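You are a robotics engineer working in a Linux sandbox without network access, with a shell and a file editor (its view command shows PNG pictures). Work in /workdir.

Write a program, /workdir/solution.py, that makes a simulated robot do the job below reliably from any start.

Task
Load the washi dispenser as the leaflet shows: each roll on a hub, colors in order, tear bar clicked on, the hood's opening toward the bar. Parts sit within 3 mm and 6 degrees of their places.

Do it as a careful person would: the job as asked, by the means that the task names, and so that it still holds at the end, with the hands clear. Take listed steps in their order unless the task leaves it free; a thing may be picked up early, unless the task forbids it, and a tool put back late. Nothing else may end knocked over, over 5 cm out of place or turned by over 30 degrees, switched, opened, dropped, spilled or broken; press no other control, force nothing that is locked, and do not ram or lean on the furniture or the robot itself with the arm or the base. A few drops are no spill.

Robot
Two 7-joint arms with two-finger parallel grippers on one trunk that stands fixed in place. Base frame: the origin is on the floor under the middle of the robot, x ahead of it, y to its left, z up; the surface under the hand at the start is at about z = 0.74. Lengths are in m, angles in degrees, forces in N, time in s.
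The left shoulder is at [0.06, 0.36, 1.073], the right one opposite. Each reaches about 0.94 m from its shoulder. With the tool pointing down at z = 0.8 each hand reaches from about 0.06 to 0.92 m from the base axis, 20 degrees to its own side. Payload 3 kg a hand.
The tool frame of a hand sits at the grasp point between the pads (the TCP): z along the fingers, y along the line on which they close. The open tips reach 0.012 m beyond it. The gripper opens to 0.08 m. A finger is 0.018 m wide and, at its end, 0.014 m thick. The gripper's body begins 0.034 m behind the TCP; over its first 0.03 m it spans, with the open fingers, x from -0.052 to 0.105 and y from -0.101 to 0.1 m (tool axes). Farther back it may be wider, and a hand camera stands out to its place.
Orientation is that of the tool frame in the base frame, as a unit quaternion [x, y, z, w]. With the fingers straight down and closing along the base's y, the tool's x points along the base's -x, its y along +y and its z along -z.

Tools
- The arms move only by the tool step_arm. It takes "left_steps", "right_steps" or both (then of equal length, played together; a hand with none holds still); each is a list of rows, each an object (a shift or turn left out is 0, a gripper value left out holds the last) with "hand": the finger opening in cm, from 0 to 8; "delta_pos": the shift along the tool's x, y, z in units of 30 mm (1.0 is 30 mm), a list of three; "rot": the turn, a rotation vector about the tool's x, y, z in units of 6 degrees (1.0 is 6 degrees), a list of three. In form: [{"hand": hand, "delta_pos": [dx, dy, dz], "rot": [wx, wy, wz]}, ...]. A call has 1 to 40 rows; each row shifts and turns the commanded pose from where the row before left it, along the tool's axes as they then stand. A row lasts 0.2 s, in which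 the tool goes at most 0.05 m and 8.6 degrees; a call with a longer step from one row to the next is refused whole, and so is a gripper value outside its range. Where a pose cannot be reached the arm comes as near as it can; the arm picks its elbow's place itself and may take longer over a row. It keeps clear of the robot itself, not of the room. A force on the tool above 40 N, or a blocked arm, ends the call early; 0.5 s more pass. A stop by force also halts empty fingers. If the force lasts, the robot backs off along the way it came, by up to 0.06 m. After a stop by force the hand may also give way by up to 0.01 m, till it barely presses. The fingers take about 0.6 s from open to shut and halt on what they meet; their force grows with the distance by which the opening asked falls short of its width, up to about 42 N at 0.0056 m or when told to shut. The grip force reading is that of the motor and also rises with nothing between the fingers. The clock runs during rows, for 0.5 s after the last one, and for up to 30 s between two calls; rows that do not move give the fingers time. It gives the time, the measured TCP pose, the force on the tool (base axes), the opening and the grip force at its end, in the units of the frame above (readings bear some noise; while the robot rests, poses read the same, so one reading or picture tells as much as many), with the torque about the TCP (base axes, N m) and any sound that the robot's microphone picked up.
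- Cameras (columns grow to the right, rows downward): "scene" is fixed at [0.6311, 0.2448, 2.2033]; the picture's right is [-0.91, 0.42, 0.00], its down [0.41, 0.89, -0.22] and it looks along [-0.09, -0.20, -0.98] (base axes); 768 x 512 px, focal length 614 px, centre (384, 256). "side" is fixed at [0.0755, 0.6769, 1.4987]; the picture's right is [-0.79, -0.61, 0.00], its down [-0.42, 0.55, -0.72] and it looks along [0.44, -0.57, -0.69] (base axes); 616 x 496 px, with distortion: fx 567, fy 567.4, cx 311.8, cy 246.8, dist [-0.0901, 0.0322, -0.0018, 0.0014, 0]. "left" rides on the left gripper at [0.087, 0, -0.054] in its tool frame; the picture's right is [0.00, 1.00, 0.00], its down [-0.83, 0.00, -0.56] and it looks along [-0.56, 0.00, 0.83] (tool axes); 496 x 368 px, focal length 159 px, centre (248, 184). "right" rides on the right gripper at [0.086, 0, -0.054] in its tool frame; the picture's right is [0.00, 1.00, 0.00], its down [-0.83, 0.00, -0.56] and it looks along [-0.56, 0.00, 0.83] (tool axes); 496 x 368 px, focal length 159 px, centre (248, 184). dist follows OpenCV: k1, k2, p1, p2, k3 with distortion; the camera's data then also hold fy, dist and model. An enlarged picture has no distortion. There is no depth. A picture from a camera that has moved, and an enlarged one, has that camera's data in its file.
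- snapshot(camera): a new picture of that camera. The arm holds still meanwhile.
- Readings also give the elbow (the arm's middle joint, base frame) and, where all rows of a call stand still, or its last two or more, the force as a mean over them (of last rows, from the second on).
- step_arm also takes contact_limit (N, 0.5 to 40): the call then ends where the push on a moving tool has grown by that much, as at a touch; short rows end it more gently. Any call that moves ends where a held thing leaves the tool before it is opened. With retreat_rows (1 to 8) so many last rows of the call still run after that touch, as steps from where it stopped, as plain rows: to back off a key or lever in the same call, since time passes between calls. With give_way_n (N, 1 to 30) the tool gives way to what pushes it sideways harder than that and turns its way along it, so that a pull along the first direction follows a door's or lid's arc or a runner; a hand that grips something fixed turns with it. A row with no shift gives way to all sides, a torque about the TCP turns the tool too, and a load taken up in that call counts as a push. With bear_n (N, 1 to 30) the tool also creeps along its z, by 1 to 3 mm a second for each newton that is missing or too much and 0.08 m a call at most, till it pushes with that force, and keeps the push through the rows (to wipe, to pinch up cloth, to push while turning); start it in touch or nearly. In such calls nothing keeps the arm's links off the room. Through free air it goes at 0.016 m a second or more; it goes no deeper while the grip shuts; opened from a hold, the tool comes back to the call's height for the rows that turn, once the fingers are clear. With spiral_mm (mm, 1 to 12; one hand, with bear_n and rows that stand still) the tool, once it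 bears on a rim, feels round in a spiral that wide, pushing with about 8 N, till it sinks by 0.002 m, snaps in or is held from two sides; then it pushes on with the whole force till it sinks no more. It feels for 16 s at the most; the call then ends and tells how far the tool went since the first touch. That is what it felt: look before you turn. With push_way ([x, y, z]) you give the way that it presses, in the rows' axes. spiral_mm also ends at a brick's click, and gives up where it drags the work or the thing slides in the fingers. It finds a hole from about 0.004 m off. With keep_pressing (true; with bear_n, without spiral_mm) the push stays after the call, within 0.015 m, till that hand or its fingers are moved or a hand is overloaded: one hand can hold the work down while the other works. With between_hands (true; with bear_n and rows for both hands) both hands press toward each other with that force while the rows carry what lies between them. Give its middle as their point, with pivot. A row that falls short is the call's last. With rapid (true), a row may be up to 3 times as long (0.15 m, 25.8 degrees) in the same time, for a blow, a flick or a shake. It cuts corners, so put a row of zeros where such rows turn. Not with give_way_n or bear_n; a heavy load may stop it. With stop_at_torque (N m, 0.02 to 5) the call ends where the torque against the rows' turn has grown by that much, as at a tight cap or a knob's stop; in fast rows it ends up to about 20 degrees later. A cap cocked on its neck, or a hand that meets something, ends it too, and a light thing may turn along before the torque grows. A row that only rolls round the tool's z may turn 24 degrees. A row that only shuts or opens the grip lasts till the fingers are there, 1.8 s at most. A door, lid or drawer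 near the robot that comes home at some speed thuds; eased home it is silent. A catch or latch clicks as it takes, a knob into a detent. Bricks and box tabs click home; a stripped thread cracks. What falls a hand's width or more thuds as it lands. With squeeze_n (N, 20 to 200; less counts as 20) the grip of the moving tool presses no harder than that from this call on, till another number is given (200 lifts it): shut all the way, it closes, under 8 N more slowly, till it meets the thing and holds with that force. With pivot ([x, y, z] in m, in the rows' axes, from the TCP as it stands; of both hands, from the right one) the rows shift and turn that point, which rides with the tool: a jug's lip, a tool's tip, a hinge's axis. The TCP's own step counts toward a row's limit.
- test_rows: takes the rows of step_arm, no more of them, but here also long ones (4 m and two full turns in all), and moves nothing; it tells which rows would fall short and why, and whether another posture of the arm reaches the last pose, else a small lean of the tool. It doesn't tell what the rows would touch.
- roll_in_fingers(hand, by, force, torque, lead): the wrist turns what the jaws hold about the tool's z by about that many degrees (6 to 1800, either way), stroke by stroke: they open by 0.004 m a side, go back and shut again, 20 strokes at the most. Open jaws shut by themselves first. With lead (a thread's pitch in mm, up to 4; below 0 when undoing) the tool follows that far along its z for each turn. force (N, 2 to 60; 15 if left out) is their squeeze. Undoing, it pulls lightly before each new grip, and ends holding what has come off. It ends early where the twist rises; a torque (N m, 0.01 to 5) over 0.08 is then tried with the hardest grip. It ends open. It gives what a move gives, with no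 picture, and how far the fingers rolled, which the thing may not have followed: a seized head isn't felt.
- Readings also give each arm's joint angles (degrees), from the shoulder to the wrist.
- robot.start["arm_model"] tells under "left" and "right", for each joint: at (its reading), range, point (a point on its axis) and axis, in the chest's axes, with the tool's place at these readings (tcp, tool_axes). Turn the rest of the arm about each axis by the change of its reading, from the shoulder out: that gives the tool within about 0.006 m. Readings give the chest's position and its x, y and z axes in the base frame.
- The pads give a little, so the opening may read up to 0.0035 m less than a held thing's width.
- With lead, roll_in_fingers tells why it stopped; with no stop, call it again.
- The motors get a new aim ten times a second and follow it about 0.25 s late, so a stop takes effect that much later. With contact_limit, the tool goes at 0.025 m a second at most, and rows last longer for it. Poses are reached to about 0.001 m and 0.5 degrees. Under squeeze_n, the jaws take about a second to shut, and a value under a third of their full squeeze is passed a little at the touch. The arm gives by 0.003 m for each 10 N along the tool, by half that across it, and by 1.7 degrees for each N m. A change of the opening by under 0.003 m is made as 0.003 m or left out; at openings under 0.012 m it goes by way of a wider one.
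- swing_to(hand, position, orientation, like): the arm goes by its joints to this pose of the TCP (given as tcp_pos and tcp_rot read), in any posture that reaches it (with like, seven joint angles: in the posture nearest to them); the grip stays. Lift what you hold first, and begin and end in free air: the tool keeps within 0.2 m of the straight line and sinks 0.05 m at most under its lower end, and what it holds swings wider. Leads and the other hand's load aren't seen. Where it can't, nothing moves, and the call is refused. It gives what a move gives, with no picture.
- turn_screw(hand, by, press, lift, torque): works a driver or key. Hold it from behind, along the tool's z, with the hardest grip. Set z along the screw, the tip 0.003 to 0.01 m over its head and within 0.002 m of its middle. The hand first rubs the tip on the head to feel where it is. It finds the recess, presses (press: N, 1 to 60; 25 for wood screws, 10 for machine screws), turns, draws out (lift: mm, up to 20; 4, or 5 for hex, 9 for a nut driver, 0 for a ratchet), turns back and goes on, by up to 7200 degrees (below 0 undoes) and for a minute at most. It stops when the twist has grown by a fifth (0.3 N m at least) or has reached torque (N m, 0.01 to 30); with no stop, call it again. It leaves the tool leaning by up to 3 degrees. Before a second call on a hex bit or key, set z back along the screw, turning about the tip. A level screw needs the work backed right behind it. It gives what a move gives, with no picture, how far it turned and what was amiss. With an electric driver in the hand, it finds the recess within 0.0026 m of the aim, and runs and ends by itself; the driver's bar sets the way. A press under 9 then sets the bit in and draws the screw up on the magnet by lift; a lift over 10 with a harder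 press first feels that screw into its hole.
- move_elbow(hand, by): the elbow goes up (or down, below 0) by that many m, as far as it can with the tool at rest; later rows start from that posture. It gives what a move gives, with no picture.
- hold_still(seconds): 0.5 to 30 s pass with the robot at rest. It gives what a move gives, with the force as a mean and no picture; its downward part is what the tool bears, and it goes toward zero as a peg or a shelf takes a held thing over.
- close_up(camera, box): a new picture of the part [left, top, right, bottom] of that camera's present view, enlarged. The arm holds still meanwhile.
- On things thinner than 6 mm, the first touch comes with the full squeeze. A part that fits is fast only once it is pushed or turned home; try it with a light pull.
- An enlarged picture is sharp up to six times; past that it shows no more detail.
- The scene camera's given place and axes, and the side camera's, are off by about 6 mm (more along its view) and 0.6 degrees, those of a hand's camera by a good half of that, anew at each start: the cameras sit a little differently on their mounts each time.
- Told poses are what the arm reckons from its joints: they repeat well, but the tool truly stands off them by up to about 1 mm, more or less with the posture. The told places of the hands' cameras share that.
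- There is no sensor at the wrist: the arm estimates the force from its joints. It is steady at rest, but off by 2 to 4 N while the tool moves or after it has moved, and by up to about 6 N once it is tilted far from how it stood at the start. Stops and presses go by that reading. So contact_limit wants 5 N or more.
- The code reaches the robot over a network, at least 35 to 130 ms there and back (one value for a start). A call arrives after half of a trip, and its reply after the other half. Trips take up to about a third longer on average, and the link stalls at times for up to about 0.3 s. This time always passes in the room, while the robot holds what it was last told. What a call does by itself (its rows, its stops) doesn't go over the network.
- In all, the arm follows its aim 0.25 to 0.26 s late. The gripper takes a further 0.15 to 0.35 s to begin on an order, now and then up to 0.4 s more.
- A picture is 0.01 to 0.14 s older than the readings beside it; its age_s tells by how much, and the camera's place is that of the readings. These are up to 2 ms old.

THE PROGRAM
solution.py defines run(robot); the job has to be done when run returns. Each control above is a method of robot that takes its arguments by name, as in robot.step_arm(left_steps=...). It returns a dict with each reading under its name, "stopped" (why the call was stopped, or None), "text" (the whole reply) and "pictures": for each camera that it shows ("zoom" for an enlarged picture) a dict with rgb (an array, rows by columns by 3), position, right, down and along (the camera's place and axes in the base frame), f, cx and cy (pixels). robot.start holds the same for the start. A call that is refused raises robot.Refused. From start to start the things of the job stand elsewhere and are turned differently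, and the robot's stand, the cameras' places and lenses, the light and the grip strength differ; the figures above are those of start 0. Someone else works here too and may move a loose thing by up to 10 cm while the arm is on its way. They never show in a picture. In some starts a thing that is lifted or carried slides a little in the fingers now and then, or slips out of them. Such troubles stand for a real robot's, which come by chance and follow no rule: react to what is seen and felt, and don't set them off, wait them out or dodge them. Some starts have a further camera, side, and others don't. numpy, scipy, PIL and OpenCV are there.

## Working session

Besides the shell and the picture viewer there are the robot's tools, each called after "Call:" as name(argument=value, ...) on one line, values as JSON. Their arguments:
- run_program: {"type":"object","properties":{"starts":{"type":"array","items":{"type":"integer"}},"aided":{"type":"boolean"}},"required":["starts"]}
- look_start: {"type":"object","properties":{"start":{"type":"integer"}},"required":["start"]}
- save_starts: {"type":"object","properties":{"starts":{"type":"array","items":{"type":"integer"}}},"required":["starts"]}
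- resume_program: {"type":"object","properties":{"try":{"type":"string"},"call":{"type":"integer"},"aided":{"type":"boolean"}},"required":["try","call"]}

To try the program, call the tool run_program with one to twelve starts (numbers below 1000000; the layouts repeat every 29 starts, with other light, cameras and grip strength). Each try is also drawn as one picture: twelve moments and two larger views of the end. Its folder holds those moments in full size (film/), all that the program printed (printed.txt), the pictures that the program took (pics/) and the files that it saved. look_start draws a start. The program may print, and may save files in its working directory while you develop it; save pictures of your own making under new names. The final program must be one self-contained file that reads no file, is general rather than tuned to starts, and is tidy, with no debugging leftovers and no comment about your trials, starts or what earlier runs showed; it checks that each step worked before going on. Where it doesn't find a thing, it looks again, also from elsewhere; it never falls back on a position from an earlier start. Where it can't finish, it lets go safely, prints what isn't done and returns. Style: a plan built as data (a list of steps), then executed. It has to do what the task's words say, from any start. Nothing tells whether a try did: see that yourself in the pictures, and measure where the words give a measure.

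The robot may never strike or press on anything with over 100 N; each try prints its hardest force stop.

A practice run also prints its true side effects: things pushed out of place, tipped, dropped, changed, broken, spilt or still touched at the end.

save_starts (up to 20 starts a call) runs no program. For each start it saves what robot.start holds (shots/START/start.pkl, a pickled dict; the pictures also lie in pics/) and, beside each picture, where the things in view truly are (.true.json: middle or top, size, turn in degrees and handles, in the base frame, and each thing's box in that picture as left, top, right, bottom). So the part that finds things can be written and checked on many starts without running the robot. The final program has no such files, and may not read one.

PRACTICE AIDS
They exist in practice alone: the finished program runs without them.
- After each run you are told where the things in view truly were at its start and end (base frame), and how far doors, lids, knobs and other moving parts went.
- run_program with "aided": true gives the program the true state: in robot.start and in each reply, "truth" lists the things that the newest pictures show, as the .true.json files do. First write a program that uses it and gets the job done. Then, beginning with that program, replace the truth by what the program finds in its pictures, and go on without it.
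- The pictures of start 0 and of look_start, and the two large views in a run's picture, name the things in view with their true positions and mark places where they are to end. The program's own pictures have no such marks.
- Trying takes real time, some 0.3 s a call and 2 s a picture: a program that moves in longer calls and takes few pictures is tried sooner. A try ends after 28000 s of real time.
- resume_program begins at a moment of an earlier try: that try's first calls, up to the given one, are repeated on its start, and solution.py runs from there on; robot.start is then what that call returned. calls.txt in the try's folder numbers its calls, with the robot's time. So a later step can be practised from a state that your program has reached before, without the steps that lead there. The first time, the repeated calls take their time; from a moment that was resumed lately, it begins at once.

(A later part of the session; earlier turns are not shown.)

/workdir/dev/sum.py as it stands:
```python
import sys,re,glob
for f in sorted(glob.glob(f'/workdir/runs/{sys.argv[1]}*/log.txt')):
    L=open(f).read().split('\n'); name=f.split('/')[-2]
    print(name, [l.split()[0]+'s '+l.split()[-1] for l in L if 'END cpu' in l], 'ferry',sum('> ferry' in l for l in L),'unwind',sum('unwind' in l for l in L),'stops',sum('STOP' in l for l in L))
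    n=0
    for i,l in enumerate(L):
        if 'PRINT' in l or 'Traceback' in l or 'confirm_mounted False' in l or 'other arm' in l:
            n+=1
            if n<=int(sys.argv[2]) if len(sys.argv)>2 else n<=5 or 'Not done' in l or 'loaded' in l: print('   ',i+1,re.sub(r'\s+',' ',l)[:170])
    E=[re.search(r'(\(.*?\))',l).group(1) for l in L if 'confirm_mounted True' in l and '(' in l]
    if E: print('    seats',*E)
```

```bash
cd /workdir; python dev/sum.py 021 14
```

```text
021_start31 ['945s 159'] ferry 4 unwind 25 stops 4
    278  686 c483 v97 PRINT hang roll 5 in its bay: the roll 5 is not where it was
    390  945 c664 v134 PRINT The dispenser is loaded.
    seats (1.0,-1.3,-0.5) (0.4,-0.8,-0.5) (0.4,-1.1,-0.5) (-0.3,-0.7,-0.5) (0.5,-0.3,-0.5) (-0.3,-0.4,0.8)
021_start32 ['1025s 227'] ferry 4 unwind 8 stops 1
    131  357 c257 v77 PRINT put a hub into roll 3: the hub is not where it was
    250  647 c461 v118 test_rows: left hand would fall short: row 4, 5, 6 (row 4: the arm would meet the other arm; short by 0.079 m and 11.0 degrees; no clear posture reaches th
    251  647 c462 v118 test_rows: left hand would fall short: row 5, 6, 7 (row 5: the arm would meet the other arm; short by 0.067 m and 14.0 degrees; no clear posture reaches th
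    252  647 c463 v118 test_rows: left hand would fall short: row 13, 14, 15, 16, 17 (row 13: the arm would meet the other arm; short by 0.015 m and 14.0 degrees; no clear postur
    253  647 c464 v118 test_rows: left hand would fall short: row 4, 5, 6 (row 4: the arm would meet the other arm; short by 0.07 m and 9.0 degrees; no clear posture reaches the 
    254  647 c465 v118 test_rows: left hand would fall short: row 5, 6, 7 (row 5: the arm would meet the other arm; short by 0.057 m and 12.0 degrees; no clear posture reaches th
    255  647 c466 v118 test_rows: left hand would fall short: row 13, 14, 15, 16, 17 (row 13: the arm would meet the other arm; short by 0.015 m and 14.0 degrees; no clear postur
    256  647 c467 v118 test_rows: left hand would fall short: row 4, 5, 6 (row 4: the arm would meet the other arm; short by 0.046 m and 6.0 degrees; no clear posture reaches the
    257  647 c468 v118 test_rows: left hand would fall short: row 5, 6, 7 (row 5: the arm would meet the other arm; short by 0.046 m and 9.0 degrees; no clear posture reaches the
    258  647 c469 v118 test_rows: left hand would fall short: row 14, 15, 16, 17 (row 14: the arm would meet the other arm; short by 0.022 m and 20.0 degrees; no clear posture re
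    261  647 c469 v118 PRINT put a hub into roll 5: the left arm has no way to its goal
    290  682 c496 v127 PRINT put a hub into roll 5: the right arm has no way to its goal
    307  701 c512 v136 test_rows: left hand would fall short: row 5, 6, 7, 8 (row 5: the arm would meet the other arm; short by 0.018 m and 4.0 degrees; no clear posture reaches 
    308  701 c513 v136 test_rows: left hand would fall short: row 8, 9, 10 (row 8: the arm would meet the other arm; short by 0.088 m and 14.0 degrees; no clear posture reaches t
    seats (0.8,1.6,-0.5) (1.2,0.1,-0.5) (0.8,-0.2,-0.5) (-0.6,-0.5,-0.5) (0.8,-0.9,-0.5) (-0.3,-0.1,0.8)
021_start36 ['748s 125'] ferry 2 unwind 6 stops 2
    289  748 c527 v102 PRINT The dispenser is loaded.
    seats (1.9,0.5,-0.5) (0.6,0.4,-0.5) (0.7,0.4,-0.5) (0.1,-0.4,-0.5) (1.0,-1.0,-0.5) (0.0,-0.4,0.8)
021_start44 ['1057s 149'] ferry 4 unwind 15 stops 5
    328  851 c584 v106 PRINT put the hood on: the hood does not go into its place
    376  954 c652 v121 PRINT put the hood on: the hood does not go into its place
    420  1057 c712 v135 PRINT The dispenser is loaded.
    seats (0.7,0.4,-0.5) (1.4,0.0,-0.5) (0.8,0.3,-0.5) (0.3,0.6,-0.5) (1.0,0.2,-0.5) (-0.8,-1.2,0.8)
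021_start45 ['894s 148'] ferry 4 unwind 26 stops 2
    55  119 c89 v36 PRINT put a hub into roll 1: the hub is not where it was
    361  894 c632 v125 PRINT The dispenser is loaded.
    seats (0.4,-0.9,-0.5) (0.6,0.5,-0.5) (-0.6,0.0,-0.5) (0.4,0.2,-0.5) (-0.7,-0.3,-0.5) (0.4,-0.1,0.8)
021_start47 ['880s 172'] ferry 5 unwind 14 stops 2
    339  880 c650 v153 PRINT The dispenser is loaded.
    seats (1.2,-0.5,-0.5) (0.4,-0.1,-0.5) (1.8,-0.4,-0.5) (1.1,0.1,-0.5) (1.1,-0.2,-0.5) (0.4,-0.4,0.8)
021_start48 ['884s 136'] ferry 4 unwind 26 stops 1
    339  884 c604 v117 PRINT The dispenser is loaded.
    seats (0.6,-0.6,-0.5) (0.7,0.8,-0.5) (1.0,-0.0,-0.5) (0.4,-0.5,-0.5) (1.1,-0.4,-0.5) (0.1,0.3,0.8)
021_start49 ['899s 132'] ferry 4 unwind 27 stops 1
    336  899 c577 v106 PRINT The dispenser is loaded.
    seats (1.1,-0.2,-0.5) (0.5,-0.2,-0.5) (1.0,-0.2,-0.5) (0.5,-0.2,-0.5) (0.9,0.8,-0.5) (-0.0,-0.2,0.8)
021_start50 ['981s 246'] ferry 6 unwind 5 stops 3
    80  235 c196 v92 test_rows: right hand would fall short: row 3 (row 3: the arm would meet the other arm; short by 0.012 m and 1.0 degrees; another posture of the arm reaches
    81  235 c197 v92 test_rows: right hand would fall short: row 3 (row 3: the arm would meet the other arm; short by 0.012 m and 1.0 degrees; another posture of the arm reaches
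    82  235 c198 v92 test_rows: right hand would fall short: row 15, 16 (row 15: the arm would meet the other arm; short by 0.026 m and 26.0 degrees; another posture of the arm 
    83  235 c199 v92 test_rows: right hand would fall short: row 3, 4, 5 (row 3: the arm would meet the other arm; short by 0.023 m and 1.0 degrees; another posture of the arm r
    84  235 c200 v92 test_rows: right hand would fall short: row 3, 4, 5 (row 3: the arm would meet the other arm; short by 0.023 m and 2.0 degrees; another posture of the arm r
    85  235 c201 v92 test_rows: right hand would fall short: row 15, 16, 17 (row 15: the arm would meet the other arm; short by 0.026 m and 25.0 degrees; another posture of the 
    86  235 c202 v92 test_rows: right hand would fall short: row 4, 5 (row 4: the arm would meet the other arm; short by 0.18 m and 0.0 degrees; another posture of the arm reach
    87  235 c203 v92 test_rows: right hand would fall short: row 4, 5 (row 4: the arm would meet the other arm; short by 0.18 m and 0.0 degrees; another posture of the arm reach
    88  235 c204 v92 test_rows: right hand would fall short: row 16, 17 (row 16: the arm would meet the other arm; short by 0.181 m and 0.0 degrees; another posture of the arm r
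    92  235 c204 v92 PRINT put a hub into roll 2: the right arm has no way to its goal
    113  268 c228 v107 test_rows: right hand would fall short: row 4 (row 4: the arm would meet the other arm; short by 0.022 m and 2.0 degrees; another posture of the arm reache
    114  268 c229 v107 test_rows: right hand would fall short: row 5 (row 5: the arm would meet the other arm; short by 0.022 m and 2.0 degrees; another posture of the arm reache
    115  268 c230 v107 test_rows: right hand would fall short: row 5 (row 5: the arm would meet the other arm; short by 0.022 m and 2.0 degrees; another posture of the arm reache
    116  268 c231 v107 test_rows: right hand would fall short: row 4, 5, 6 (row 4: the arm would meet the other arm; short by 0.043 m and 4.0 degrees; another posture of the arm 
    seats (0.7,-0.3,-0.5) (0.7,-0.6,-0.5) (0.6,0.0,-0.5) (0.6,-0.3,-0.5) (0.6,-0.7,-0.5) (-0.2,-1.1,0.8)
021_start51 ['820s 138'] ferry 3 unwind 12 stops 2
    233  562 c415 v85 PRINT put a hub into roll 5: the hub does not sit in the fingers as it should
    335  820 c580 v118 PRINT The dispenser is loaded.
    seats (0.8,-0.1,-0.5) (0.9,0.1,-0.5) (1.0,0.3,-0.5) (0.9,-1.2,-0.5) (-0.8,0.5,-0.5) (-0.1,-1.5,0.8)
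021_start52 ['963s 147'] ferry 5 unwind 18 stops 7
    329  794 c569 v105 PRINT put the hood on: the left arm did not get where it was sent (stopped in row 4 (left hand): the held thing left the tool; the commanded pose is now th
    368  870 c623 v119 PRINT put the hood on: the hood does not go into its place
    411  963 c682 v133 PRINT The dispenser is loaded.
    seats (0.9,0.6,-0.5) (0.1,0.2,-0.5) (0.3,0.0,-0.5) (-0.5,0.1,-0.5) (-0.5,0.3,-0.5) (-0.7,0.8,0.8)
021_start9 ['789s 185'] ferry 3 unwind 10 stops 1
    247  643 c445 v86 test_rows: right hand would fall short: row 9 (row 9: the arm would meet the other arm; short by 0.032 m and 7.0 degrees; another posture of the arm reaches
    248  643 c446 v86 test_rows: right hand would fall short: row 12 (row 12: the arm would meet the other arm; short by 0.032 m and 0.0 degrees; another posture of the arm reach
    249  643 c447 v86 test_rows: right hand would fall short: row 12, 13 (row 12: the arm would meet the other arm; short by 0.04 m and 16.0 degrees; another posture of the arm r
    250  643 c448 v86 test_rows: right hand would fall short: row 9, 10, 11 (row 9: the arm would meet the other arm; short by 0.021 m and 4.0 degrees; another posture of the arm
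    251  643 c449 v86 test_rows: right hand would fall short: row 12, 13, 14 (row 12: the arm would meet the other arm; short by 0.021 m and 0.0 degrees; another posture of the a
    252  643 c450 v86 test_rows: right hand would fall short: row 12, 13, 14 (row 12: the arm would meet the other arm; short by 0.031 m and 14.0 degrees; another posture of the 
    253  643 c451 v86 test_rows: right hand would fall short: row 10, 11 (row 10: the arm would meet the other arm; short by 0.158 m and 0.0 degrees; another posture of the arm r
    254  643 c452 v86 test_rows: right hand would fall short: row 13, 14 (row 13: the arm would meet the other arm; short by 0.139 m and 0.0 degrees; another posture of the arm r
    255  643 c453 v86 test_rows: right hand would fall short: row 13, 14 (row 13: the arm would meet the other arm; short by 0.151 m and 0.0 degrees; another posture of the arm r
    258  643 c453 v86 PRINT hang roll 5 in its bay: the right arm has no way to its goal
    274  667 c468 v94 test_rows: right hand would fall short: row 5, 6, 7 (row 5: the arm would meet the other arm; short by 0.052 m and 8.0 degrees; no clear posture reaches the
    275  667 c469 v94 test_rows: right hand would fall short: row 7, 8, 9 (row 7: the arm would meet the other arm; short by 0.058 m and 0.0 degrees; no clear posture reaches the
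    276  667 c470 v94 test_rows: right hand would fall short: row 7, 8, 9 (row 7: the arm would meet the other arm; short by 0.042 m and 12.0 degrees; no clear posture reaches th
    277  667 c471 v94 test_rows: right hand would fall short: row 5, 6, 7 (row 5: the arm would meet the other arm; short by 0.035 m and 5.0 degrees; no clear posture reaches the
    seats (2.1,-1.2,-0.5) (1.5,-0.2,-0.5) (1.0,-0.2,-0.5) (1.5,-0.2,-0.5)
```

```bash
cd /workdir; grep -n "hang_roll roll 5" runs/021_start9/log.txt | head -2; n=$(grep -n "hang_roll roll 5" runs/021_start9/log.txt | head -1 | cut -d: -f1); sed -n "$((n-12)),$((n+50))p" runs/021_start9/log.txt | cut -c1-230
```

```text
243:  633 c441 v86   > hang_roll roll 5
271:  651 c465 v94   > hang_roll roll 5
  600 c415 v82    choose hub left cost 1.0 (0.313,-0.261,0.779) yaw-73 lean1
  605 c417 v82    travel l (0.312,-0.260,0.834) yaw-73 lean1 J(76,39,-9,98,9,44,-11)
  605 c418 v83    inspect HUB:0.86 hub HUB (0.311,-0.256,0.763) t31 err(-0.9,0.7,-0.4) T31
  605 c418 v83    choose hub left cost 1.3 (0.313,-0.261,0.777) yaw-73 lean1
  612 c422 v83    feel short 1.0
  623 c429 v83    travel l (0.255,0.347,0.820) yaw-134 lean29 J(-78,-76,95,169,83,103,-200)
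  623 c430 v84    measure_load HUB:0.65 w33.5 held(4.5,-0.3,15.0) ax(-28,2,-50) hub HUB (0.253,0.345,0.805) t1 err(-1.4,0.9,-0.3) T1
  623 c430 v84    track HUB:0.65 ROLL:0.67 roll 5 ROLL (0.252,0.347,0.757) t1 err(-1.4,0.9,-0.2) T0
  626 c434 v85    measure_load HUB:0.72 w33.5 held(4.6,-0.4,15.0) ax(-28,2,-50) hub HUB (0.251,0.347,0.786) t0 err(-1.2,1.3,-0.6) T0
  626 c434 v85    track HUB:0.72 ROLL:0.64 roll 5 ROLL (0.251,0.347,0.757) t0 err(-1.5,0.9,-0.4) T0
  631 c438 v85    feel short 0.5
  633 c441 v86    inspect ROLL_WITH_HUB_UP:0.65 roll 5 ROLL_WITH_HUB_UP (0.251,0.347,0.757) t1 err(-2.1,1.0,-0.4) T0
  633 c441 v86   > hang_roll roll 5
  633 c441 v86    choose roll 5 right cost 0.3 (0.251,0.347,0.770) yaw-152 lean1
  640 c443 v86     travel l (0.551,0.600,1.048) yaw-0 lean0 J(-134,-81,72,114,74,103,-72)
  643 c444 v86     unwind left (-32,1,6,120,-0,59,-26)
  643 c445 v86     test_rows: right hand would fall short: row 9 (row 9: the arm would meet the other arm; short by 0.032 m and 7.0 degrees; another posture of the arm reaches the last pose)
  643 c446 v86     test_rows: right hand would fall short: row 12 (row 12: the arm would meet the other arm; short by 0.032 m and 0.0 degrees; another posture of the arm reaches the last pos
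  643 c447 v86     test_rows: right hand would fall short: row 12, 13 (row 12: the arm would meet the other arm; short by 0.04 m and 16.0 degrees; another posture of the arm reaches the last
  643 c448 v86     test_rows: right hand would fall short: row 9, 10, 11 (row 9: the arm would meet the other arm; short by 0.021 m and 4.0 degrees; another posture of the arm reaches the la
  643 c449 v86     test_rows: right hand would fall short: row 12, 13, 14 (row 12: the arm would meet the other arm; short by 0.021 m and 0.0 degrees; another posture of the arm reaches the 
  643 c450 v86     test_rows: right hand would fall short: row 12, 13, 14 (row 12: the arm would meet the other arm; short by 0.031 m and 14.0 degrees; another posture of the arm reaches the
  643 c451 v86     test_rows: right hand would fall short: row 10, 11 (row 10: the arm would meet the other arm; short by 0.158 m and 0.0 degrees; another posture of the arm reaches the last
  643 c452 v86     test_rows: right hand would fall short: row 13, 14 (row 13: the arm would meet the other arm; short by 0.139 m and 0.0 degrees; another posture of the arm reaches the last
  643 c453 v86     test_rows: right hand would fall short: row 13, 14 (row 13: the arm would meet the other arm; short by 0.151 m and 0.0 degrees; another posture of the arm reaches the last
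  643 c453 v86     ! travel the right arm has no way to its goal ROLL_WITH_HUB_UP:0.65 ROLL:0.49 ROLL_ON_HUB:0.39
  643 c453 v86    ! hang_roll the right arm has no way to its goal ROLL_WITH_HUB_UP:0.65 ROLL:0.49 ROLL_ON_HUB:0.39
  643 c453 v86   PRINT hang roll 5 in its bay: the right arm has no way to its goal
  643 c453 v86   > withdraw
  648 c455 v86    travel l (0.386,0.213,1.032) yaw-0 lean8 J(-2,-29,23,150,15,66,11)
  651 c457 v86    travel r (0.387,-0.188,1.030) yaw0 lean8 J(-11,-30,35,148,21,66,9)
  651 c465 v94   survey 
        base BASE (0.400,0.013,0.773) t0 y-89.2 err(1.0,0.1,0.4) T0 Y-90.0
        roll 1 ROLL_ON_HUB (0.407,0.078,0.788) t90 err(1.4,2.3,0.5) T90 h5
        roll 2 ROLL_ON_HUB (0.408,0.046,0.788) t90 err(1.8,1.8,0.5) T90 h29
        roll 3 ROLL_ON_HUB (0.408,0.013,0.788) t90 err(1.2,1.2,0.5) T90 h50
        roll 4 ROLL_ON_HUB (0.409,-0.019,0.788) t90 err(1.7,1.7,0.5) T90 h115
        roll 5 ROLL_WITH_HUB_UP (0.252,0.345,0.758) t1 err(-0.8,-0.9,0.8) T0 h-74
        hood HOOD (0.439,0.188,0.784) t1 y173.5 err(2.0,-0.4,-0.6) T0 Y-7.0
        tear bar BAR (0.472,-0.233,0.760) t0 y90.7 err(3.9,-0.9,-2.6) T0 Y-90.0 [12s]
  651 c465 v94   > hang_roll roll 5
  651 c465 v94    choose roll 5 right cost 0.2 (0.252,0.345,0.771) yaw83 lean1
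  667 c467 v94     travel l (0.551,0.601,1.050) yaw0 lean0 J(-24,1,-2,120,0,58,-26)
  667 c468 v94     test_rows: right hand would fall short: row 5, 6, 7 (row 5: the arm would meet the other arm; short by 0.052 m and 8.0 degrees; no clear posture reaches the last pose from
  667 c469 v94     test_rows: right hand would fall short: row 7, 8, 9 (row 7: the arm would meet the other arm; short by 0.058 m and 0.0 degrees; no clear posture reaches the last pose from
  667 c470 v94     test_rows: right hand would fall short: row 7, 8, 9 (row 7: the arm would meet the other arm; short by 0.042 m and 12.0 degrees; no clear posture reaches the last pose fro
  667 c471 v94     test_rows: right hand would fall short: row 5, 6, 7 (row 5: the arm would meet the other arm; short by 0.035 m and 5.0 degrees; no clear posture reaches the last pose from
  667 c472 v94     test_rows: right hand would fall short: row 7, 8, 9 (row 7: the arm would meet the other arm; short by 0.044 m and 0.0 degrees; no clear posture reaches the last pose from
  667 c473 v94     test_rows: right hand would fall short: row 7, 8, 9 (row 7: the arm would meet the other arm; short by 0.028 m and 8.0 degrees; no clear posture reaches the last pose from
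  667 c474 v94     test_rows: right hand would fall short: row 6, 7 (row 6: the arm would meet the other arm; short by 0.145 m and 0.0 degrees; no clear posture reaches the last pose from he
  667 c475 v94     test_rows: right hand would fall short: row 7, 8, 9 (row 7: the arm would meet the other arm; short by 0.073 m and 0.0 degrees; no clear posture reaches the last pose from
  667 c476 v94     test_rows: right hand would fall short: row 8, 9 (row 8: the arm would meet the other arm; short by 0.138 m and 0.0 degrees; no clear posture reaches the last pose from he
  667 c476 v94     ! travel the right arm has no way to its goal BAR:0.41
  667 c476 v94    ! hang_roll the right arm has no way to its goal BAR:0.41
  667 c476 v94   PRINT hang roll 5 in its bay: the right arm has no way to its goal
  667 c476 v94   > withdraw
  669 c478 v94    travel r (0.388,-0.188,1.030) yaw-0 lean8 J(-11,-30,35,148,21,66,9)
  672 c480 v94    travel l (0.386,0.212,1.030) yaw-0 lean8 J(-2,-29,24,150,15,65,11)
  672 c488 v102  survey 
        base BASE (0.400,0.013,0.773) t0 y-89.2 err(1.2,0.2,0.4) T0 Y-90.0
        roll 1 ROLL_ON_HUB (0.408,0.078,0.788) t90 err(1.5,2.5,0.5) T90 h5
        roll 2 ROLL_ON_HUB (0.408,0.046,0.788) t90 err(2.0,1.9,0.5) T90 h29
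        roll 3 ROLL_ON_HUB (0.408,0.013,0.788) t90 err(1.4,1.4,0.5) T90 h50
```

```bash
cd /workdir; for r in 021_start32 021_start50 021_start9; do echo == $r; grep -n -B0 -E "choose|no way to its goal$|PRINT|test_rows" runs/$r/log.txt | awk '/test_rows/{t++; if(t==1||t==3)print; next}{t=0;print}' | grep -B3 -A1 -E "PRINT" | cut -c1-220 | head -60; done
```

```text
== 021_start32
--
125:  343 c251 v76    choose hub right cost 0.5 (0.533,-0.448,0.780) yaw60 lean15
--
131:  357 c257 v77   PRINT put a hub into roll 3: the hub is not where it was
--
--
250:  647 c461 v118    test_rows: left hand would fall short: row 4, 5, 6 (row 4: the arm would meet the other arm; short by 0.079 m and 11.0 degrees; no clear posture reaches the last pose from
252:  647 c463 v118    test_rows: left hand would fall short: row 13, 14, 15, 16, 17 (row 13: the arm would meet the other arm; short by 0.015 m and 14.0 degrees; no clear posture reaches the la
--
261:  647 c469 v118  PRINT put a hub into roll 5: the left arm has no way to its goal
--
--
279:  682 c488 v127    test_rows: right hand would fall short: row 3, 4, 5, 6 (row 3: joint 4 at its end (1 is at the shoulder); short by 0.018 m and 7.0 degrees; no clear posture reaches the la
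281:  682 c490 v127    test_rows: right hand would fall short: row 5, 6, 7, 8 (row 5: joint 4 at its end (1 is at the shoulder); short by 0.014 m and 5.0 degrees; no clear posture reaches the la
--
290:  682 c496 v127  PRINT put a hub into roll 5: the right arm has no way to its goal
--
--
307:  701 c512 v136    test_rows: left hand would fall short: row 5, 6, 7, 8 (row 5: the arm would meet the other arm; short by 0.018 m and 4.0 degrees; no clear posture reaches the last pose fr
309:  701 c514 v136    test_rows: left hand would fall short: row 9, 10, 11, 12, 13 (row 9: the arm would meet the other arm; short by 0.015 m and 10.0 degrees; no clear posture reaches the last
--
318:  701 c520 v136  PRINT put a hub into roll 5: the left arm has no way to its goal
--
--
335:  721 c536 v145    test_rows: right hand would fall short: row 3, 4, 5, 6 (row 3: joint 4 at its end (1 is at the shoulder); short by 0.017 m and 6.0 degrees; no clear posture reaches the la
337:  721 c538 v145    test_rows: right hand would fall short: row 5, 6, 7, 8 (row 5: joint 4 at its end (1 is at the shoulder); short by 0.013 m and 5.0 degrees; no clear posture reaches the la
--
346:  721 c544 v145  PRINT put a hub into roll 5: the right arm has no way to its goal
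--
--
--
378:  773 c582 v158   choose hub left cost 4.0 (0.561,0.114,0.772) yaw-135 lean34
--
383:  785 c591 v159  PRINT put a hub into roll 5: the hub does not sit in the fingers as it should
--
--
--
468:  979 c724 v188   choose hood left cost 0.5 (0.521,0.268,0.820) yaw-17 lean0
--
483: 1025 c754 v192  PRINT The dispenser is loaded.
== 021_start50
80:  235 c196 v92      test_rows: right hand would fall short: row 3 (row 3: the arm would meet the other arm; short by 0.012 m and 1.0 degrees; another posture of the arm reaches the last pose)
82:  235 c198 v92      test_rows: right hand would fall short: row 15, 16 (row 15: the arm would meet the other arm; short by 0.026 m and 26.0 degrees; another posture of the arm reaches the las
--
92:  235 c204 v92   PRINT put a hub into roll 2: the right arm has no way to its goal
--
--
113:  268 c228 v107     test_rows: right hand would fall short: row 4 (row 4: the arm would meet the other arm; short by 0.022 m and 2.0 degrees; another posture of the arm reaches the last pose)
115:  268 c230 v107     test_rows: right hand would fall short: row 5 (row 5: the arm would meet the other arm; short by 0.022 m and 2.0 degrees; another posture of the arm reaches the last pose)
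--
125:  268 c236 v107  PRINT put a hub into roll 2: the right arm has no way to its goal
--
--
--
156:  322 c276 v125   choose hub left cost 0.0 (0.530,-0.215,0.780) yaw-66 lean0
--
161:  336 c281 v126  PRINT put a hub into roll 2: the hub is not where it was
--
--
--
246:  532 c423 v161   choose roll 3 left cost 0.2 (0.570,-0.050,0.770) yaw-78 lean0
--
254:  548 c435 v163  PRINT hang roll 3 in its bay: the other hand does not see the roll 3
--
--
--
425:  941 c725 v217   choose hood left cost 2.9 (0.670,0.315,0.819) yaw96 lean20
--
440:  981 c754 v221  PRINT The dispenser is loaded.
== 021_start9
247:  643 c445 v86     test_rows: right hand would fall short: row 9 (row 9: the arm would meet the other arm; short by 0.032 m and 7.0 degrees; another posture of the arm reaches the last pose)
249:  643 c447 v86     test_rows: right hand would fall short: row 12, 13 (row 12: the arm would meet the other arm; short by 0.04 m and 16.0 degrees; another posture of the arm reaches the last
--
258:  643 c453 v86   PRINT hang roll 5 in its bay: the right arm has no way to its goal
--
--
274:  667 c468 v94     test_rows: right hand would fall short: row 5, 6, 7 (row 5: the arm would meet the other arm; short by 0.052 m and 8.0 degrees; no clear posture reaches the last pose from
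276:  667 c470 v94     test_rows: right hand would fall short: row 7, 8, 9 (row 7: the arm would meet the other arm; short by 0.042 m and 12.0 degrees; no clear posture reaches the last pose fro
--
285:  667 c476 v94   PRINT hang roll 5 in its bay: the right arm has no way to its goal
--
--
301:  686 c491 v102    test_rows: right hand would fall short: row 4, 5, 6 (row 4: the arm would meet the other arm; short by 0.055 m and 2.0 degrees; no clear posture reaches the last pose from
303:  686 c493 v102    test_rows: right hand would fall short: row 5, 6, 7 (row 5: the arm would meet the other arm; short by 0.052 m and 3.0 degrees; no clear posture reaches the last pose from
--
312:  686 c499 v102  PRINT hang roll 5 in its bay: the right arm has no way to its goal
--
--
328:  703 c514 v110    test_rows: right hand would fall short: row 7, 8, 9 (row 7: the arm would meet the other arm; short by 0.05 m and 13.0 degrees; another posture of the arm reaches the last
330:  703 c516 v110    test_rows: right hand would fall short: row 9, 10, 11 (row 9: the arm would meet the other arm; short by 0.035 m and 18.0 degrees; another posture of the arm reaches the l
--
339:  703 c522 v110  PRINT hang roll 5 in its bay: the right arm has no way to its goal
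--
--
355:  719 c537 v118    test_rows: right hand would fall short: row 11, 12, 13 (row 11: the arm would meet the other arm; short by 0.043 m and 19.0 degrees; no clear posture reaches the last pose
357:  719 c539 v118    test_rows: right hand would fall short: row 13, 14, 15 (row 13: the arm would meet the other arm; short by 0.028 m and 25.0 degrees; no clear posture reaches the last pose
--
366:  719 c545 v118  PRINT hang roll 5 in its bay: the right arm has no way to its goal
--
--
382:  736 c560 v126    test_rows: right hand would fall short: row 4, 5, 6 (row 4: the arm would meet the other arm; short by 0.057 m and 2.0 degrees; no clear posture reaches the last pose from
384:  736 c562 v126    test_rows: right hand would fall short: row 5, 6, 7 (row 5: the arm would meet the other arm; short by 0.057 m and 4.0 degrees; no clear posture reaches the last pose from
--
393:  736 c568 v126  PRINT hang roll 5 in its bay: the right arm has no way to its goal
--
--
409:  752 c583 v134    test_rows: right hand would fall short: row 4, 5, 6 (row 4: the arm would meet the other arm; short by 0.054 m and 5.0 degrees; another posture of the arm reaches the last
411:  752 c585 v134    test_rows: right hand would fall short: row 5, 6, 7 (row 5: the arm would meet the other arm; short by 0.046 m and 9.0 degrees; another posture of the arm reaches the last
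--
420:  752 c591 v134  PRINT hang roll 5 in its bay: the right arm has no way to its goal
--
--
436:  768 c606 v142    test_rows: right hand would fall short: row 8, 9, 10 (row 8: the arm would meet the other arm; short by 0.049 m and 16.0 degrees; another posture of the arm reaches the la
438:  768 c608 v142    test_rows: right hand would fall short: row 10, 11, 12 (row 10: the arm would meet the other arm; short by 0.031 m and 19.0 degrees; another posture of the arm reaches the
--
447:  768 c614 v142  PRINT hang roll 5 in its bay: the right arm has no way to its goal
--
462:  789 c630 v150  PRINT Not done: hang roll 5 in its bay; click the tear bar on; put the hood on
```

```bash
cd /workdir; sed -n 296,420p runs/021_start44/log.txt | grep -v -E "unwind|^        " | cut -c1-200
```

```text
  790 c538 v99    feel short 1.5
  794 c539 v99     STOP stopped in row 15 (left hand): the force on the tool changed by as much as was asked; the commanded pose now lies on the row's line, as far along as t
  794 c539 v99     SOUND heard: snap
  794 c539 v99    feel short 15.2
  797 c542 v99   > put_hood_on hood
  799 c544 v99     travel l (0.577,0.426,0.895) yaw-40 lean0 J(-26,12,18,133,-7,36,-42)
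  805 c547 v100    travel l (0.576,0.434,0.893) yaw126 lean24 J(-18,11,7,137,45,30,76)
  805 c548 v101   examine HOOD:0.46 hood HOOD (0.592,0.413,0.785) t0 y-129.6 err(-0.2,-0.2,-0.2) T0 Y-130.0 (0.04,0.04,0.21,0.87)
  805 c548 v101   choose hood left cost 0.1 (0.592,0.413,0.820) yaw50 lean0
  810 c550 v101   travel l (0.591,0.413,0.875) yaw50 lean0 J(-14,16,8,131,-4,33,47)
  810 c551 v102   inspect HOOD:0.48 hood HOOD (0.592,0.413,0.785) t0 y-129.6 err(-0.2,0.1,-0.2) T0 Y-130.0
  810 c551 v102   choose hood left cost 0.1 (0.592,0.413,0.820) yaw50 lean0
  816 c555 v102   feel short 0.7
  822 c560 v102   travel l (0.534,0.157,0.911) yaw-14 lean0 J(-2,10,24,134,-7,37,14)
  822 c561 v103   measure_load HOOD:0.52 w11.5 held(0.6,-0.0,71.7) ax(0,0,-57) hood HOOD (0.534,0.157,0.875) t1 y165.6 err(0.5,0.3,0.3) T0 Y166.0
  822 c561 v103   track HOOD:0.52 BASE:0.30 base BASE (0.536,0.165,0.773) t0 y165.3 err(-0.4,0.1,0.4) T0 Y165.0
  826 c565 v104   measure_load HOOD:0.46 w11.5 held(1.1,-0.0,70.9) ax(1,-0,-57) hood HOOD (0.533,0.157,0.857) t0 y165.2 err(-1.7,0.2,0.5) T0 Y165.0
  826 c565 v104   track HOOD:0.46 BASE:0.29 base BASE (0.536,0.165,0.773) t0 y165.4 err(0.0,-0.0,0.4) T0 Y165.0
  832 c569 v104   feel short 0.7
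  833 c570 v104    STOP stopped in row 3 (left hand): the force on the tool changed by as much as was asked; the commanded pose now lies on the row's line, as far along as th
  833 c570 v104   feel short 2.7
  834 c572 v105   measure_load HOOD:0.47 w11.5 held(1.2,-0.0,70.5) ax(1,-0,-57) hood HOOD (0.534,0.157,0.855) t1 y166.0 err(-1.5,0.9,0.4) T1 Y166.0
  834 c572 v105   track HOOD:0.47 BASE:0.32 base BASE (0.536,0.165,0.773) t0 y165.4 err(0.1,0.2,0.4) T0 Y165.0
  840 c575 v105   feel short 0.2
  841 c576 v105    STOP stopped in row 3 (left hand): the force on the tool changed by as much as was asked; the commanded pose now lies on the row's line, as far along as th
  841 c576 v105   feel short 4.4
  842 c578 v106   measure_load HOOD:0.46 w11.5 held(1.6,-0.0,70.5) ax(0,-0,-57) hood HOOD (0.534,0.157,0.856) t1 y166.0 err(-1.2,0.7,0.2) T1 Y166.0
  842 c578 v106   track HOOD:0.46 BASE:0.29 base BASE (0.536,0.165,0.773) t0 y165.5 err(0.0,0.2,0.4) T0 Y165.0
  849 c582 v106   feel short 0.8
  850 c583 v106    STOP stopped in row 3 (left hand): the force on the tool changed by as much as was asked; the commanded pose now lies on the row's line, as far along as th
  850 c583 v106   feel short 3.1
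  851 c584 v106   ! put_hood_on the hood does not go into its place HOOD:0.46 BASE:0.29
  851 c584 v106  PRINT put the hood on: the hood does not go into its place
  851 c584 v106  > withdraw
  852 c585 v106  > empty_hands
  852 c585 v106   > set_down left
  860 c587 v106    travel l (0.548,0.020,0.874) yaw180 lean1 J(-0,29,36,117,-26,42,-128)
  860 c588 v107    measure_load HOOD:0.55 w11.5 held(1.0,-0.0,70.6) ax(0,-0,-57) hood HOOD (0.550,0.020,0.840) t0 y0.0 err(0.6,-0.1,-0.1) T1 Y0.0
  864 c590 v107    feel short 1.0
  866 c593 v108    inspect HOOD:0.67 hood HOOD (0.549,0.020,0.785) t1 y-0.1 err(0.5,-0.1,0.2) T0 Y0.0
  873 c595 v108   travel l (0.499,0.299,1.030) yaw0 lean8 J(-12,-12,19,136,5,63,4)
  877 c597 v108   travel r (0.500,-0.099,1.030) yaw0 lean8 J(24,0,5,123,4,64,27)
  877 c602 v113  survey 
  877 c602 v113  > put_hood_on hood
  886 c604 v113     travel r (0.549,-0.601,1.049) yaw-0 lean0 J(-2,1,-24,121,0,58,-26)
  890 c606 v113    travel l (0.548,0.046,0.894) yaw90 lean24 J(1,20,30,128,28,25,94)
  896 c609 v114    travel l (0.549,0.041,0.896) yaw-90 lean0 J(-9,27,44,119,-27,44,-39)
  896 c610 v115   examine HOOD:0.46 hood HOOD (0.549,0.020,0.786) t1 y-0.1 err(0.4,-0.1,0.8) T0 Y0.0 (0.51,0.02,0.06,0.73)
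  896 c610 v115   choose hood right cost 0.0 (0.549,0.020,0.821) yaw-0 lean1
  901 c612 v115    travel l (0.549,0.601,1.049) yaw0 lean0 J(-48,1,22,121,-1,58,-26)
  906 c614 v115   travel r (0.546,0.020,0.877) yaw0 lean0 J(35,26,3,113,-1,41,39)
  906 c615 v116   inspect HOOD:0.42 hood HOOD (0.549,0.020,0.785) t1 y-0.1 err(-0.4,-0.3,-0.1) T0 Y0.0
  906 c615 v116   choose hood right cost 0.0 (0.548,0.020,0.820) yaw-0 lean1
  912 c619 v116   feel short 0.6
  920 c623 v116   travel r (0.534,0.156,0.911) yaw165 lean0 J(24,40,29,89,-22,56,-105)
  920 c624 v117   measure_load HOOD:0.44 w11.5 held(-0.1,0.0,71.2) ax(-0,0,-57) hood HOOD (0.534,0.156,0.877) t0 y165.0 err(-0.1,0.1,0.5) T1 Y165.0
  920 c624 v117   track HOOD:0.44 BASE:0.33 base BASE (0.536,0.165,0.773) t0 y165.3 err(-0.3,-0.4,0.4) T0 Y165.0
  924 c628 v118   measure_load HOOD:0.48 w11.5 held(0.5,0.0,70.3) ax(0,-0,-57) hood HOOD (0.535,0.156,0.857) t1 y165.4 err(0.7,-0.6,-0.3) T1 Y166.0
  924 c628 v118   track HOOD:0.48 BASE:0.32 base BASE (0.536,0.165,0.773) t0 y165.3 err(0.2,-0.2,0.4) T0 Y165.0
  930 c632 v118   feel short 0.4
  932 c633 v118   feel short 2.6
  933 c635 v119   measure_load HOOD:0.45 w11.5 held(0.7,0.0,70.3) ax(0,0,-57) hood HOOD (0.533,0.156,0.854) t0 y165.0 err(1.5,-1.0,0.5) T1 Y165.0
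  933 c635 v119   track HOOD:0.45 BASE:0.31 base BASE (0.536,0.165,0.773) t0 y165.2 err(-0.0,-0.3,0.4) T0 Y165.0
  937 c639 v120   measure_load HOOD:0.47 w11.5 held(0.3,0.1,70.8) ax(0,1,-57) hood HOOD (0.533,0.157,0.856) t0 y165.0 err(1.0,-0.1,0.0) T1 Y165.0
  937 c639 v120   track HOOD:0.47 BASE:0.32 base BASE (0.536,0.164,0.773) t0 y165.3 err(0.1,-0.5,0.4) T0 Y165.0
  943 c643 v120   feel short 0.3
  944 c644 v120   feel short 2.6
  945 c646 v121   measure_load HOOD:0.47 w11.5 held(0.0,0.0,70.3) ax(0,-0,-57) hood HOOD (0.533,0.158,0.854) t1 y165.3 err(1.0,-0.4,0.1) T1 Y165.0
  945 c646 v121   track HOOD:0.47 BASE:0.35 base BASE (0.536,0.165,0.773) t0 y165.3 err(-0.2,-0.2,0.4) T0 Y165.0
  952 c650 v121   feel short 0.5
  953 c651 v121   feel short 2.7
  954 c652 v121   ! put_hood_on the hood does not go into its place HOOD:0.47 BASE:0.35
  954 c652 v121  PRINT put the hood on: the hood does not go into its place
  954 c652 v121  > withdraw
  956 c653 v121  > empty_hands
  956 c653 v121   > set_down right
  962 c655 v121    travel r (0.510,0.001,0.873) yaw-15 lean0 J(38,21,0,122,-0,37,54)
  962 c656 v122    measure_load HOOD:0.54 w11.5 held(0.1,0.1,70.8) ax(-0,0,-57) hood HOOD (0.510,0.001,0.839) t0 y-15.0 err(-0.3,-0.1,-0.2) T0 Y-15.0
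  967 c659 v122    feel short 1.0
  969 c662 v123    inspect HOOD:0.62 hood HOOD (0.510,-0.000,0.784) t1 y-15.5 err(-1.2,-0.4,-0.5) T0 Y-15.0
  972 c664 v123   travel r (0.500,-0.101,1.030) yaw0 lean8 J(29,0,0,124,4,63,27)
  975 c666 v123   travel l (0.499,0.299,1.031) yaw-0 lean8 J(-37,-15,43,135,12,64,-2)
  975 c671 v128  survey 
  975 c671 v128  > put_hood_on hood
  983 c673 v128     travel l (0.550,0.601,1.049) yaw0 lean0 J(-49,1,23,120,-1,59,-26)
  987 c675 v128    travel r (0.505,-0.020,0.895) yaw75 lean1 J(32,17,5,125,-3,39,-36)
  993 c678 v129    travel r (0.510,-0.027,0.895) yaw-90 lean24 J(38,15,-3,131,48,28,84)
  993 c679 v130   examine HOOD:0.49 hood HOOD (0.511,-0.000,0.785) t1 y-15.2 err(-0.4,-0.2,0.3) T0 Y-15.0 (0.02,0.03,0.10,0.99)
  993 c679 v130   choose hood right cost 2.4 (0.512,-0.001,0.823) yaw165 lean15
 1003 c681 v130   travel r (0.512,-0.001,0.877) yaw165 lean15 J(10,27,27,114,-0,50,-129)
 1003 c682 v131   inspect HOOD:0.48 hood HOOD (0.511,-0.000,0.785) t1 y-15.2 err(-0.1,-0.3,0.2) T0 Y-15.0
 1003 c682 v131   choose hood right cost 2.4 (0.512,-0.001,0.822) yaw165 lean15
 1008 c686 v131   feel short 0.3
 1017 c690 v131   travel r (0.533,0.156,0.914) yaw-14 lean15 J(64,34,-17,97,-6,43,69)
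 1017 c691 v132   measure_load HOOD:0.50 w11.5 held(17.9,0.2,71.0) ax(-15,0,-55) hood HOOD (0.534,0.156,0.877) t0 y165.6 err(-0.7,0.4,-0.1) T1 Y166.0
 1017 c691 v132   track HOOD:0.50 BASE:0.35 base BASE (0.536,0.165,0.773) t0 y165.4 err(-0.4,-0.1,0.4) T0 Y165.0
 1021 c695 v133   measure_load HOOD:0.49 w11.5 held(18.0,0.3,71.1) ax(-15,0,-55) hood HOOD (0.534,0.157,0.856) t1 y165.6 err(-0.3,0.1,-0.2) T1 Y166.0
 1021 c695 v133   track HOOD:0.49 BASE:0.30 base BASE (0.536,0.165,0.773) t0 y165.4 err(-0.4,0.1,0.4) T0 Y165.0
 1025 c697 v133   feel short 0.7
 1027 c698 v133   feel short 1.7
 1034 c702 v133    travel r (0.549,-0.600,1.050) yaw0 lean0 J(25,1,-52,121,1,58,-27)
 1041 c705 v133   travel l (0.535,0.161,0.909) yaw75 lean12 J(-23,12,43,135,7,35,89)
 1047 c708 v134   travel l (0.539,0.176,0.907) yaw-105 lean0 J(-46,22,66,133,-31,42,-62)
 1047 c709 v135    track BASE:0.27 base BASE (0.536,0.165,0.773) t0 y165.4 err(0.2,-0.3,0.4) T0 Y165.0
 1047 c709 v135   confirm_mounted True BASE:0.27 HOOD:0.45 dispenser hood (-0.8,-1.2,0.8) T0 dY0
 1054 c711 v135  travel l (0.549,0.600,1.049) yaw-0 lean0 J(-109,8,85,121,-9,59,-20)
 1057 c712 v135  PRINT The dispenser is loaded.
```

```bash
cd /workdir; sed -n 243,385p runs/021_start32/log.txt | grep -v -E "unwind|^        |test_rows|survey|withdraw|! " | cut -c1-170; echo ======; sed -n 66,160p runs/021_start50/log.txt | grep -v -E "unwind|^        |test_rows|survey|withdraw|! " | cut -c1-170
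```

```text
  634 c452 v116    > set_down left
  641 c454 v116     travel l (0.552,0.021,0.821) yaw-180 lean15 J(51,37,-20,105,24,56,-163)
  641 c455 v117     measure_load ROLL:0.67 w43.8 held(0.5,-0.6,15.3) ax(-14,0,-56) roll 5 ROLL (0.548,0.022,0.806) t1 err(-0.5,0.8,-0.4) T1
  645 c457 v117     feel short 0.8
  647 c460 v118     inspect ROLL:0.82 roll 5 ROLL (0.550,0.021,0.757) t0 err(0.4,0.7,0.1) T0
  647 c460 v118  > insert_hub roll 5
  647 c460 v118   choose hub left cost 4.5 (0.303,-0.307,0.759) yaw-176 lean45
  647 c469 v118  PRINT put a hub into roll 5: the left arm has no way to its goal
  657 c473 v118   travel l (0.451,0.200,1.002) yaw-60 lean0 J(52,-18,-29,147,-12,50,-29)
  661 c475 v118   travel r (0.451,-0.399,1.000) yaw60 lean0 J(-17,-22,11,152,6,49,-70)
  661 c484 v127  > insert_hub roll 5
  661 c484 v127   choose hub right cost 5.7 (0.304,-0.307,0.760) yaw2 lean34
  679 c486 v127    travel l (0.549,0.601,1.048) yaw0 lean0 J(27,2,-53,121,2,58,-28)
  682 c496 v127  PRINT put a hub into roll 5: the right arm has no way to its goal
  685 c498 v127   travel r (0.451,-0.400,1.000) yaw60 lean0 J(-17,-22,11,153,6,49,-70)
  688 c500 v127   travel l (0.451,0.200,1.000) yaw-60 lean0 J(31,-16,-9,148,-4,49,-35)
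  688 c509 v136  > insert_hub roll 5
  688 c509 v136   choose hub left cost 7.9 (0.303,-0.307,0.759) yaw-178 lean45
  701 c511 v136    travel r (0.550,-0.600,1.051) yaw0 lean0 J(-31,1,5,120,-0,59,-26)
  701 c520 v136  PRINT put a hub into roll 5: the left arm has no way to its goal
  704 c522 v136   travel l (0.450,0.202,1.000) yaw-60 lean0 J(31,-16,-9,148,-3,49,-35)
  707 c524 v136   travel r (0.451,-0.399,0.998) yaw60 lean0 J(-17,-22,12,153,6,48,-70)
  707 c533 v145  > insert_hub roll 5
  707 c533 v145   choose hub right cost 8.5 (0.304,-0.308,0.760) yaw-1 lean34
  721 c535 v145    travel l (0.552,0.600,1.051) yaw-0 lean0 J(7,1,-33,121,1,58,-27)
  721 c544 v145  PRINT put a hub into roll 5: the right arm has no way to its goal
  724 c546 v145   travel r (0.450,-0.399,1.000) yaw60 lean0 J(-17,-22,12,153,6,49,-70)
  727 c548 v145   travel l (0.450,0.200,0.999) yaw-60 lean0 J(33,-16,-10,148,-4,49,-34)
  727 c557 v154  > insert_hub roll 5
  727 c557 v154   choose hub left cost 10.9 (0.303,-0.308,0.759) yaw-178 lean45
  727 c557 v154   > ferry
  727 c557 v154    choose hub left cost 5.7 (0.311,-0.307,0.761) yaw-178 lean5
  742 c559 v154     travel r (0.550,-0.600,1.050) yaw0 lean0 J(-31,1,5,121,0,59,-26)
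  748 c561 v154    travel l (0.311,-0.308,0.818) yaw-178 lean5 J(51,50,24,85,-31,50,-90)
  748 c562 v155    inspect HUB:0.74 hub HUB (0.317,-0.306,0.754) t90 err(0.3,0.5,0.2) T90
  748 c562 v155    choose hub left cost 5.7 (0.312,-0.306,0.761) yaw-177 lean5
  754 c566 v155    feel short 0.7
  759 c571 v155    > set_down left
  764 c573 v155     travel l (0.566,0.119,0.826) yaw-135 lean6 J(1,28,23,123,-9,33,-106)
  764 c574 v156     measure_load HUB:0.56 w33.5 held(3.9,-0.2,7.7) ax(-57,-0,-5) hub HUB (0.568,0.121,0.818) t79 err(-0.4,0.4,-0.2) T79
  768 c576 v156     feel short 1.2
  770 c579 v157     inspect HUB:0.75 hub HUB (0.570,0.122,0.764) t79 err(-0.1,0.2,0.2) T79
  770 c579 v157  > insert_hub roll 5
  770 c579 v157   choose hub left cost 4.0 (0.561,0.113,0.771) yaw-135 lean34
  773 c581 v157   travel l (0.561,0.113,0.826) yaw-135 lean34 J(27,26,5,124,-64,40,-50)
  773 c582 v158   inspect HUB:0.79 hub HUB (0.570,0.123,0.765) t79 err(-0.2,0.9,0.6) T79
  773 c582 v158   choose hub left cost 4.0 (0.561,0.114,0.772) yaw-135 lean34
  778 c586 v158   feel short 0.4
  785 c590 v158   travel l (0.556,0.021,0.821) yaw-174 lean45 J(3,58,33,78,-2,88,-141)
  785 c591 v159  PRINT put a hub into roll 5: the hub does not sit in the fingers as it should
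  787 c592 v159  > empty_hands
======
  221 c181 v89    travel r (0.485,0.031,0.849) yaw169 lean0 J(20,26,22,121,-16,36,-116)
  221 c182 v90    measure_load ROLL_ON_HUB:0.54 w44.7 held(-10.4,0.1,3.2) ax(-57,-0,-0) roll 1 ROLL_ON_HUB (0.475,0.033,0.845) t90 err(0.7,-0.8,0.4) T90
  221 c182 v90    track ROLL_ON_HUB:0.54 BASE:0.45 base BASE (0.414,0.053,0.773) t0 y169.4 err(-0.0,0.2,0.4) T0 Y170.0
  226 c186 v91    measure_load ROLL_ON_HUB:0.58 w44.7 held(-10.4,0.2,3.3) ax(-57,-0,-0) roll 1 ROLL_ON_HUB (0.476,0.034,0.824) t90 err(0.3,-0.3,0.0) T91
  226 c186 v91    track ROLL_ON_HUB:0.58 BASE:0.43 base BASE (0.414,0.053,0.773) t0 y169.4 err(0.0,0.2,0.4) T0 Y170.0
  231 c190 v91    feel short 0.6
  232 c191 v91    feel short 1.1
  233 c192 v91    feel short 1.0
  235 c195 v92     track BASE:0.46 base BASE (0.414,0.053,0.773) t0 y169.5 err(0.2,0.1,0.4) T0 Y170.0
  235 c195 v92    confirm_mounted True BASE:0.46 ROLL_ON_HUB:0.48 wide washi roll (0.7,-0.3,-0.5) T90
  235 c195 v92   > insert_hub roll 2
  235 c195 v92    > ferry
  235 c195 v92     choose roll 2 right cost 0.7 (0.341,0.368,0.762) yaw178 lean20
  235 c204 v92   PRINT put a hub into roll 2: the right arm has no way to its goal
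  248 c208 v92    travel r (0.470,-0.130,0.980) yaw-45 lean0 J(18,-6,12,140,2,46,73)
  251 c210 v92    travel l (0.468,0.230,0.980) yaw45 lean0 J(-18,-16,36,147,12,46,53)
  251 c225 v107  > insert_hub roll 2
  251 c225 v107   > ferry
  251 c225 v107    choose roll 2 right cost 0.9 (0.341,0.368,0.762) yaw3 lean20
  268 c227 v107     travel l (0.550,0.601,1.049) yaw0 lean0 J(-31,1,5,121,0,58,-26)
  268 c236 v107  PRINT put a hub into roll 2: the right arm has no way to its goal
  270 c238 v107   travel r (0.470,-0.130,0.980) yaw-45 lean0 J(18,-6,12,140,2,45,73)
  273 c240 v107   travel l (0.469,0.229,0.981) yaw45 lean0 J(-16,-15,34,147,12,46,54)
  273 c255 v122  > insert_hub roll 2
  273 c255 v122   > ferry
  273 c255 v122    choose roll 2 right cost 1.9 (0.342,0.367,0.764) yaw156 lean9
  295 c257 v122     travel l (0.551,0.601,1.049) yaw-0 lean0 J(-30,1,4,120,0,58,-26)
  302 c259 v122    travel r (0.338,0.360,0.820) yaw156 lean8 J(48,60,31,72,-39,50,-68)
  302 c260 v123    inspect ROLL:0.85 roll 2 ROLL (0.343,0.367,0.755) t20 err(-0.2,0.1,-0.2) T20
  302 c260 v123    choose roll 2 right cost 1.9 (0.341,0.366,0.764) yaw156 lean9
  307 c264 v123    feel short 0.9
  311 c268 v123    > set_down right
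  316 c270 v123     travel r (0.574,-0.048,0.822) yaw-165 lean15 J(-8,48,44,101,-32,62,-146)
  316 c271 v124     measure_load ROLL:0.62 w44.5 held(1.2,0.2,8.7) ax(-14,-0,-55) roll 2 ROLL (0.573,-0.049,0.813) t1 err(-0.2,-0.5,0.0) T1
  320 c273 v124     feel short 1.2
  322 c276 v125     inspect ROLL:0.85 roll 2 ROLL (0.571,-0.050,0.757) t0 err(-0.3,-0.8,-0.0) T0
  322 c276 v125  > insert_hub roll 2
  322 c276 v125   choose hub left cost 0.0 (0.530,-0.215,0.780) yaw-66 lean0
  331 c278 v125    travel r (0.550,-0.600,1.050) yaw-0 lean0 J(-55,1,29,120,-1,59,-25)
  336 c280 v125   travel l (0.531,-0.216,0.837) yaw-66 lean0 J(31,56,29,74,-29,57,-2)
```

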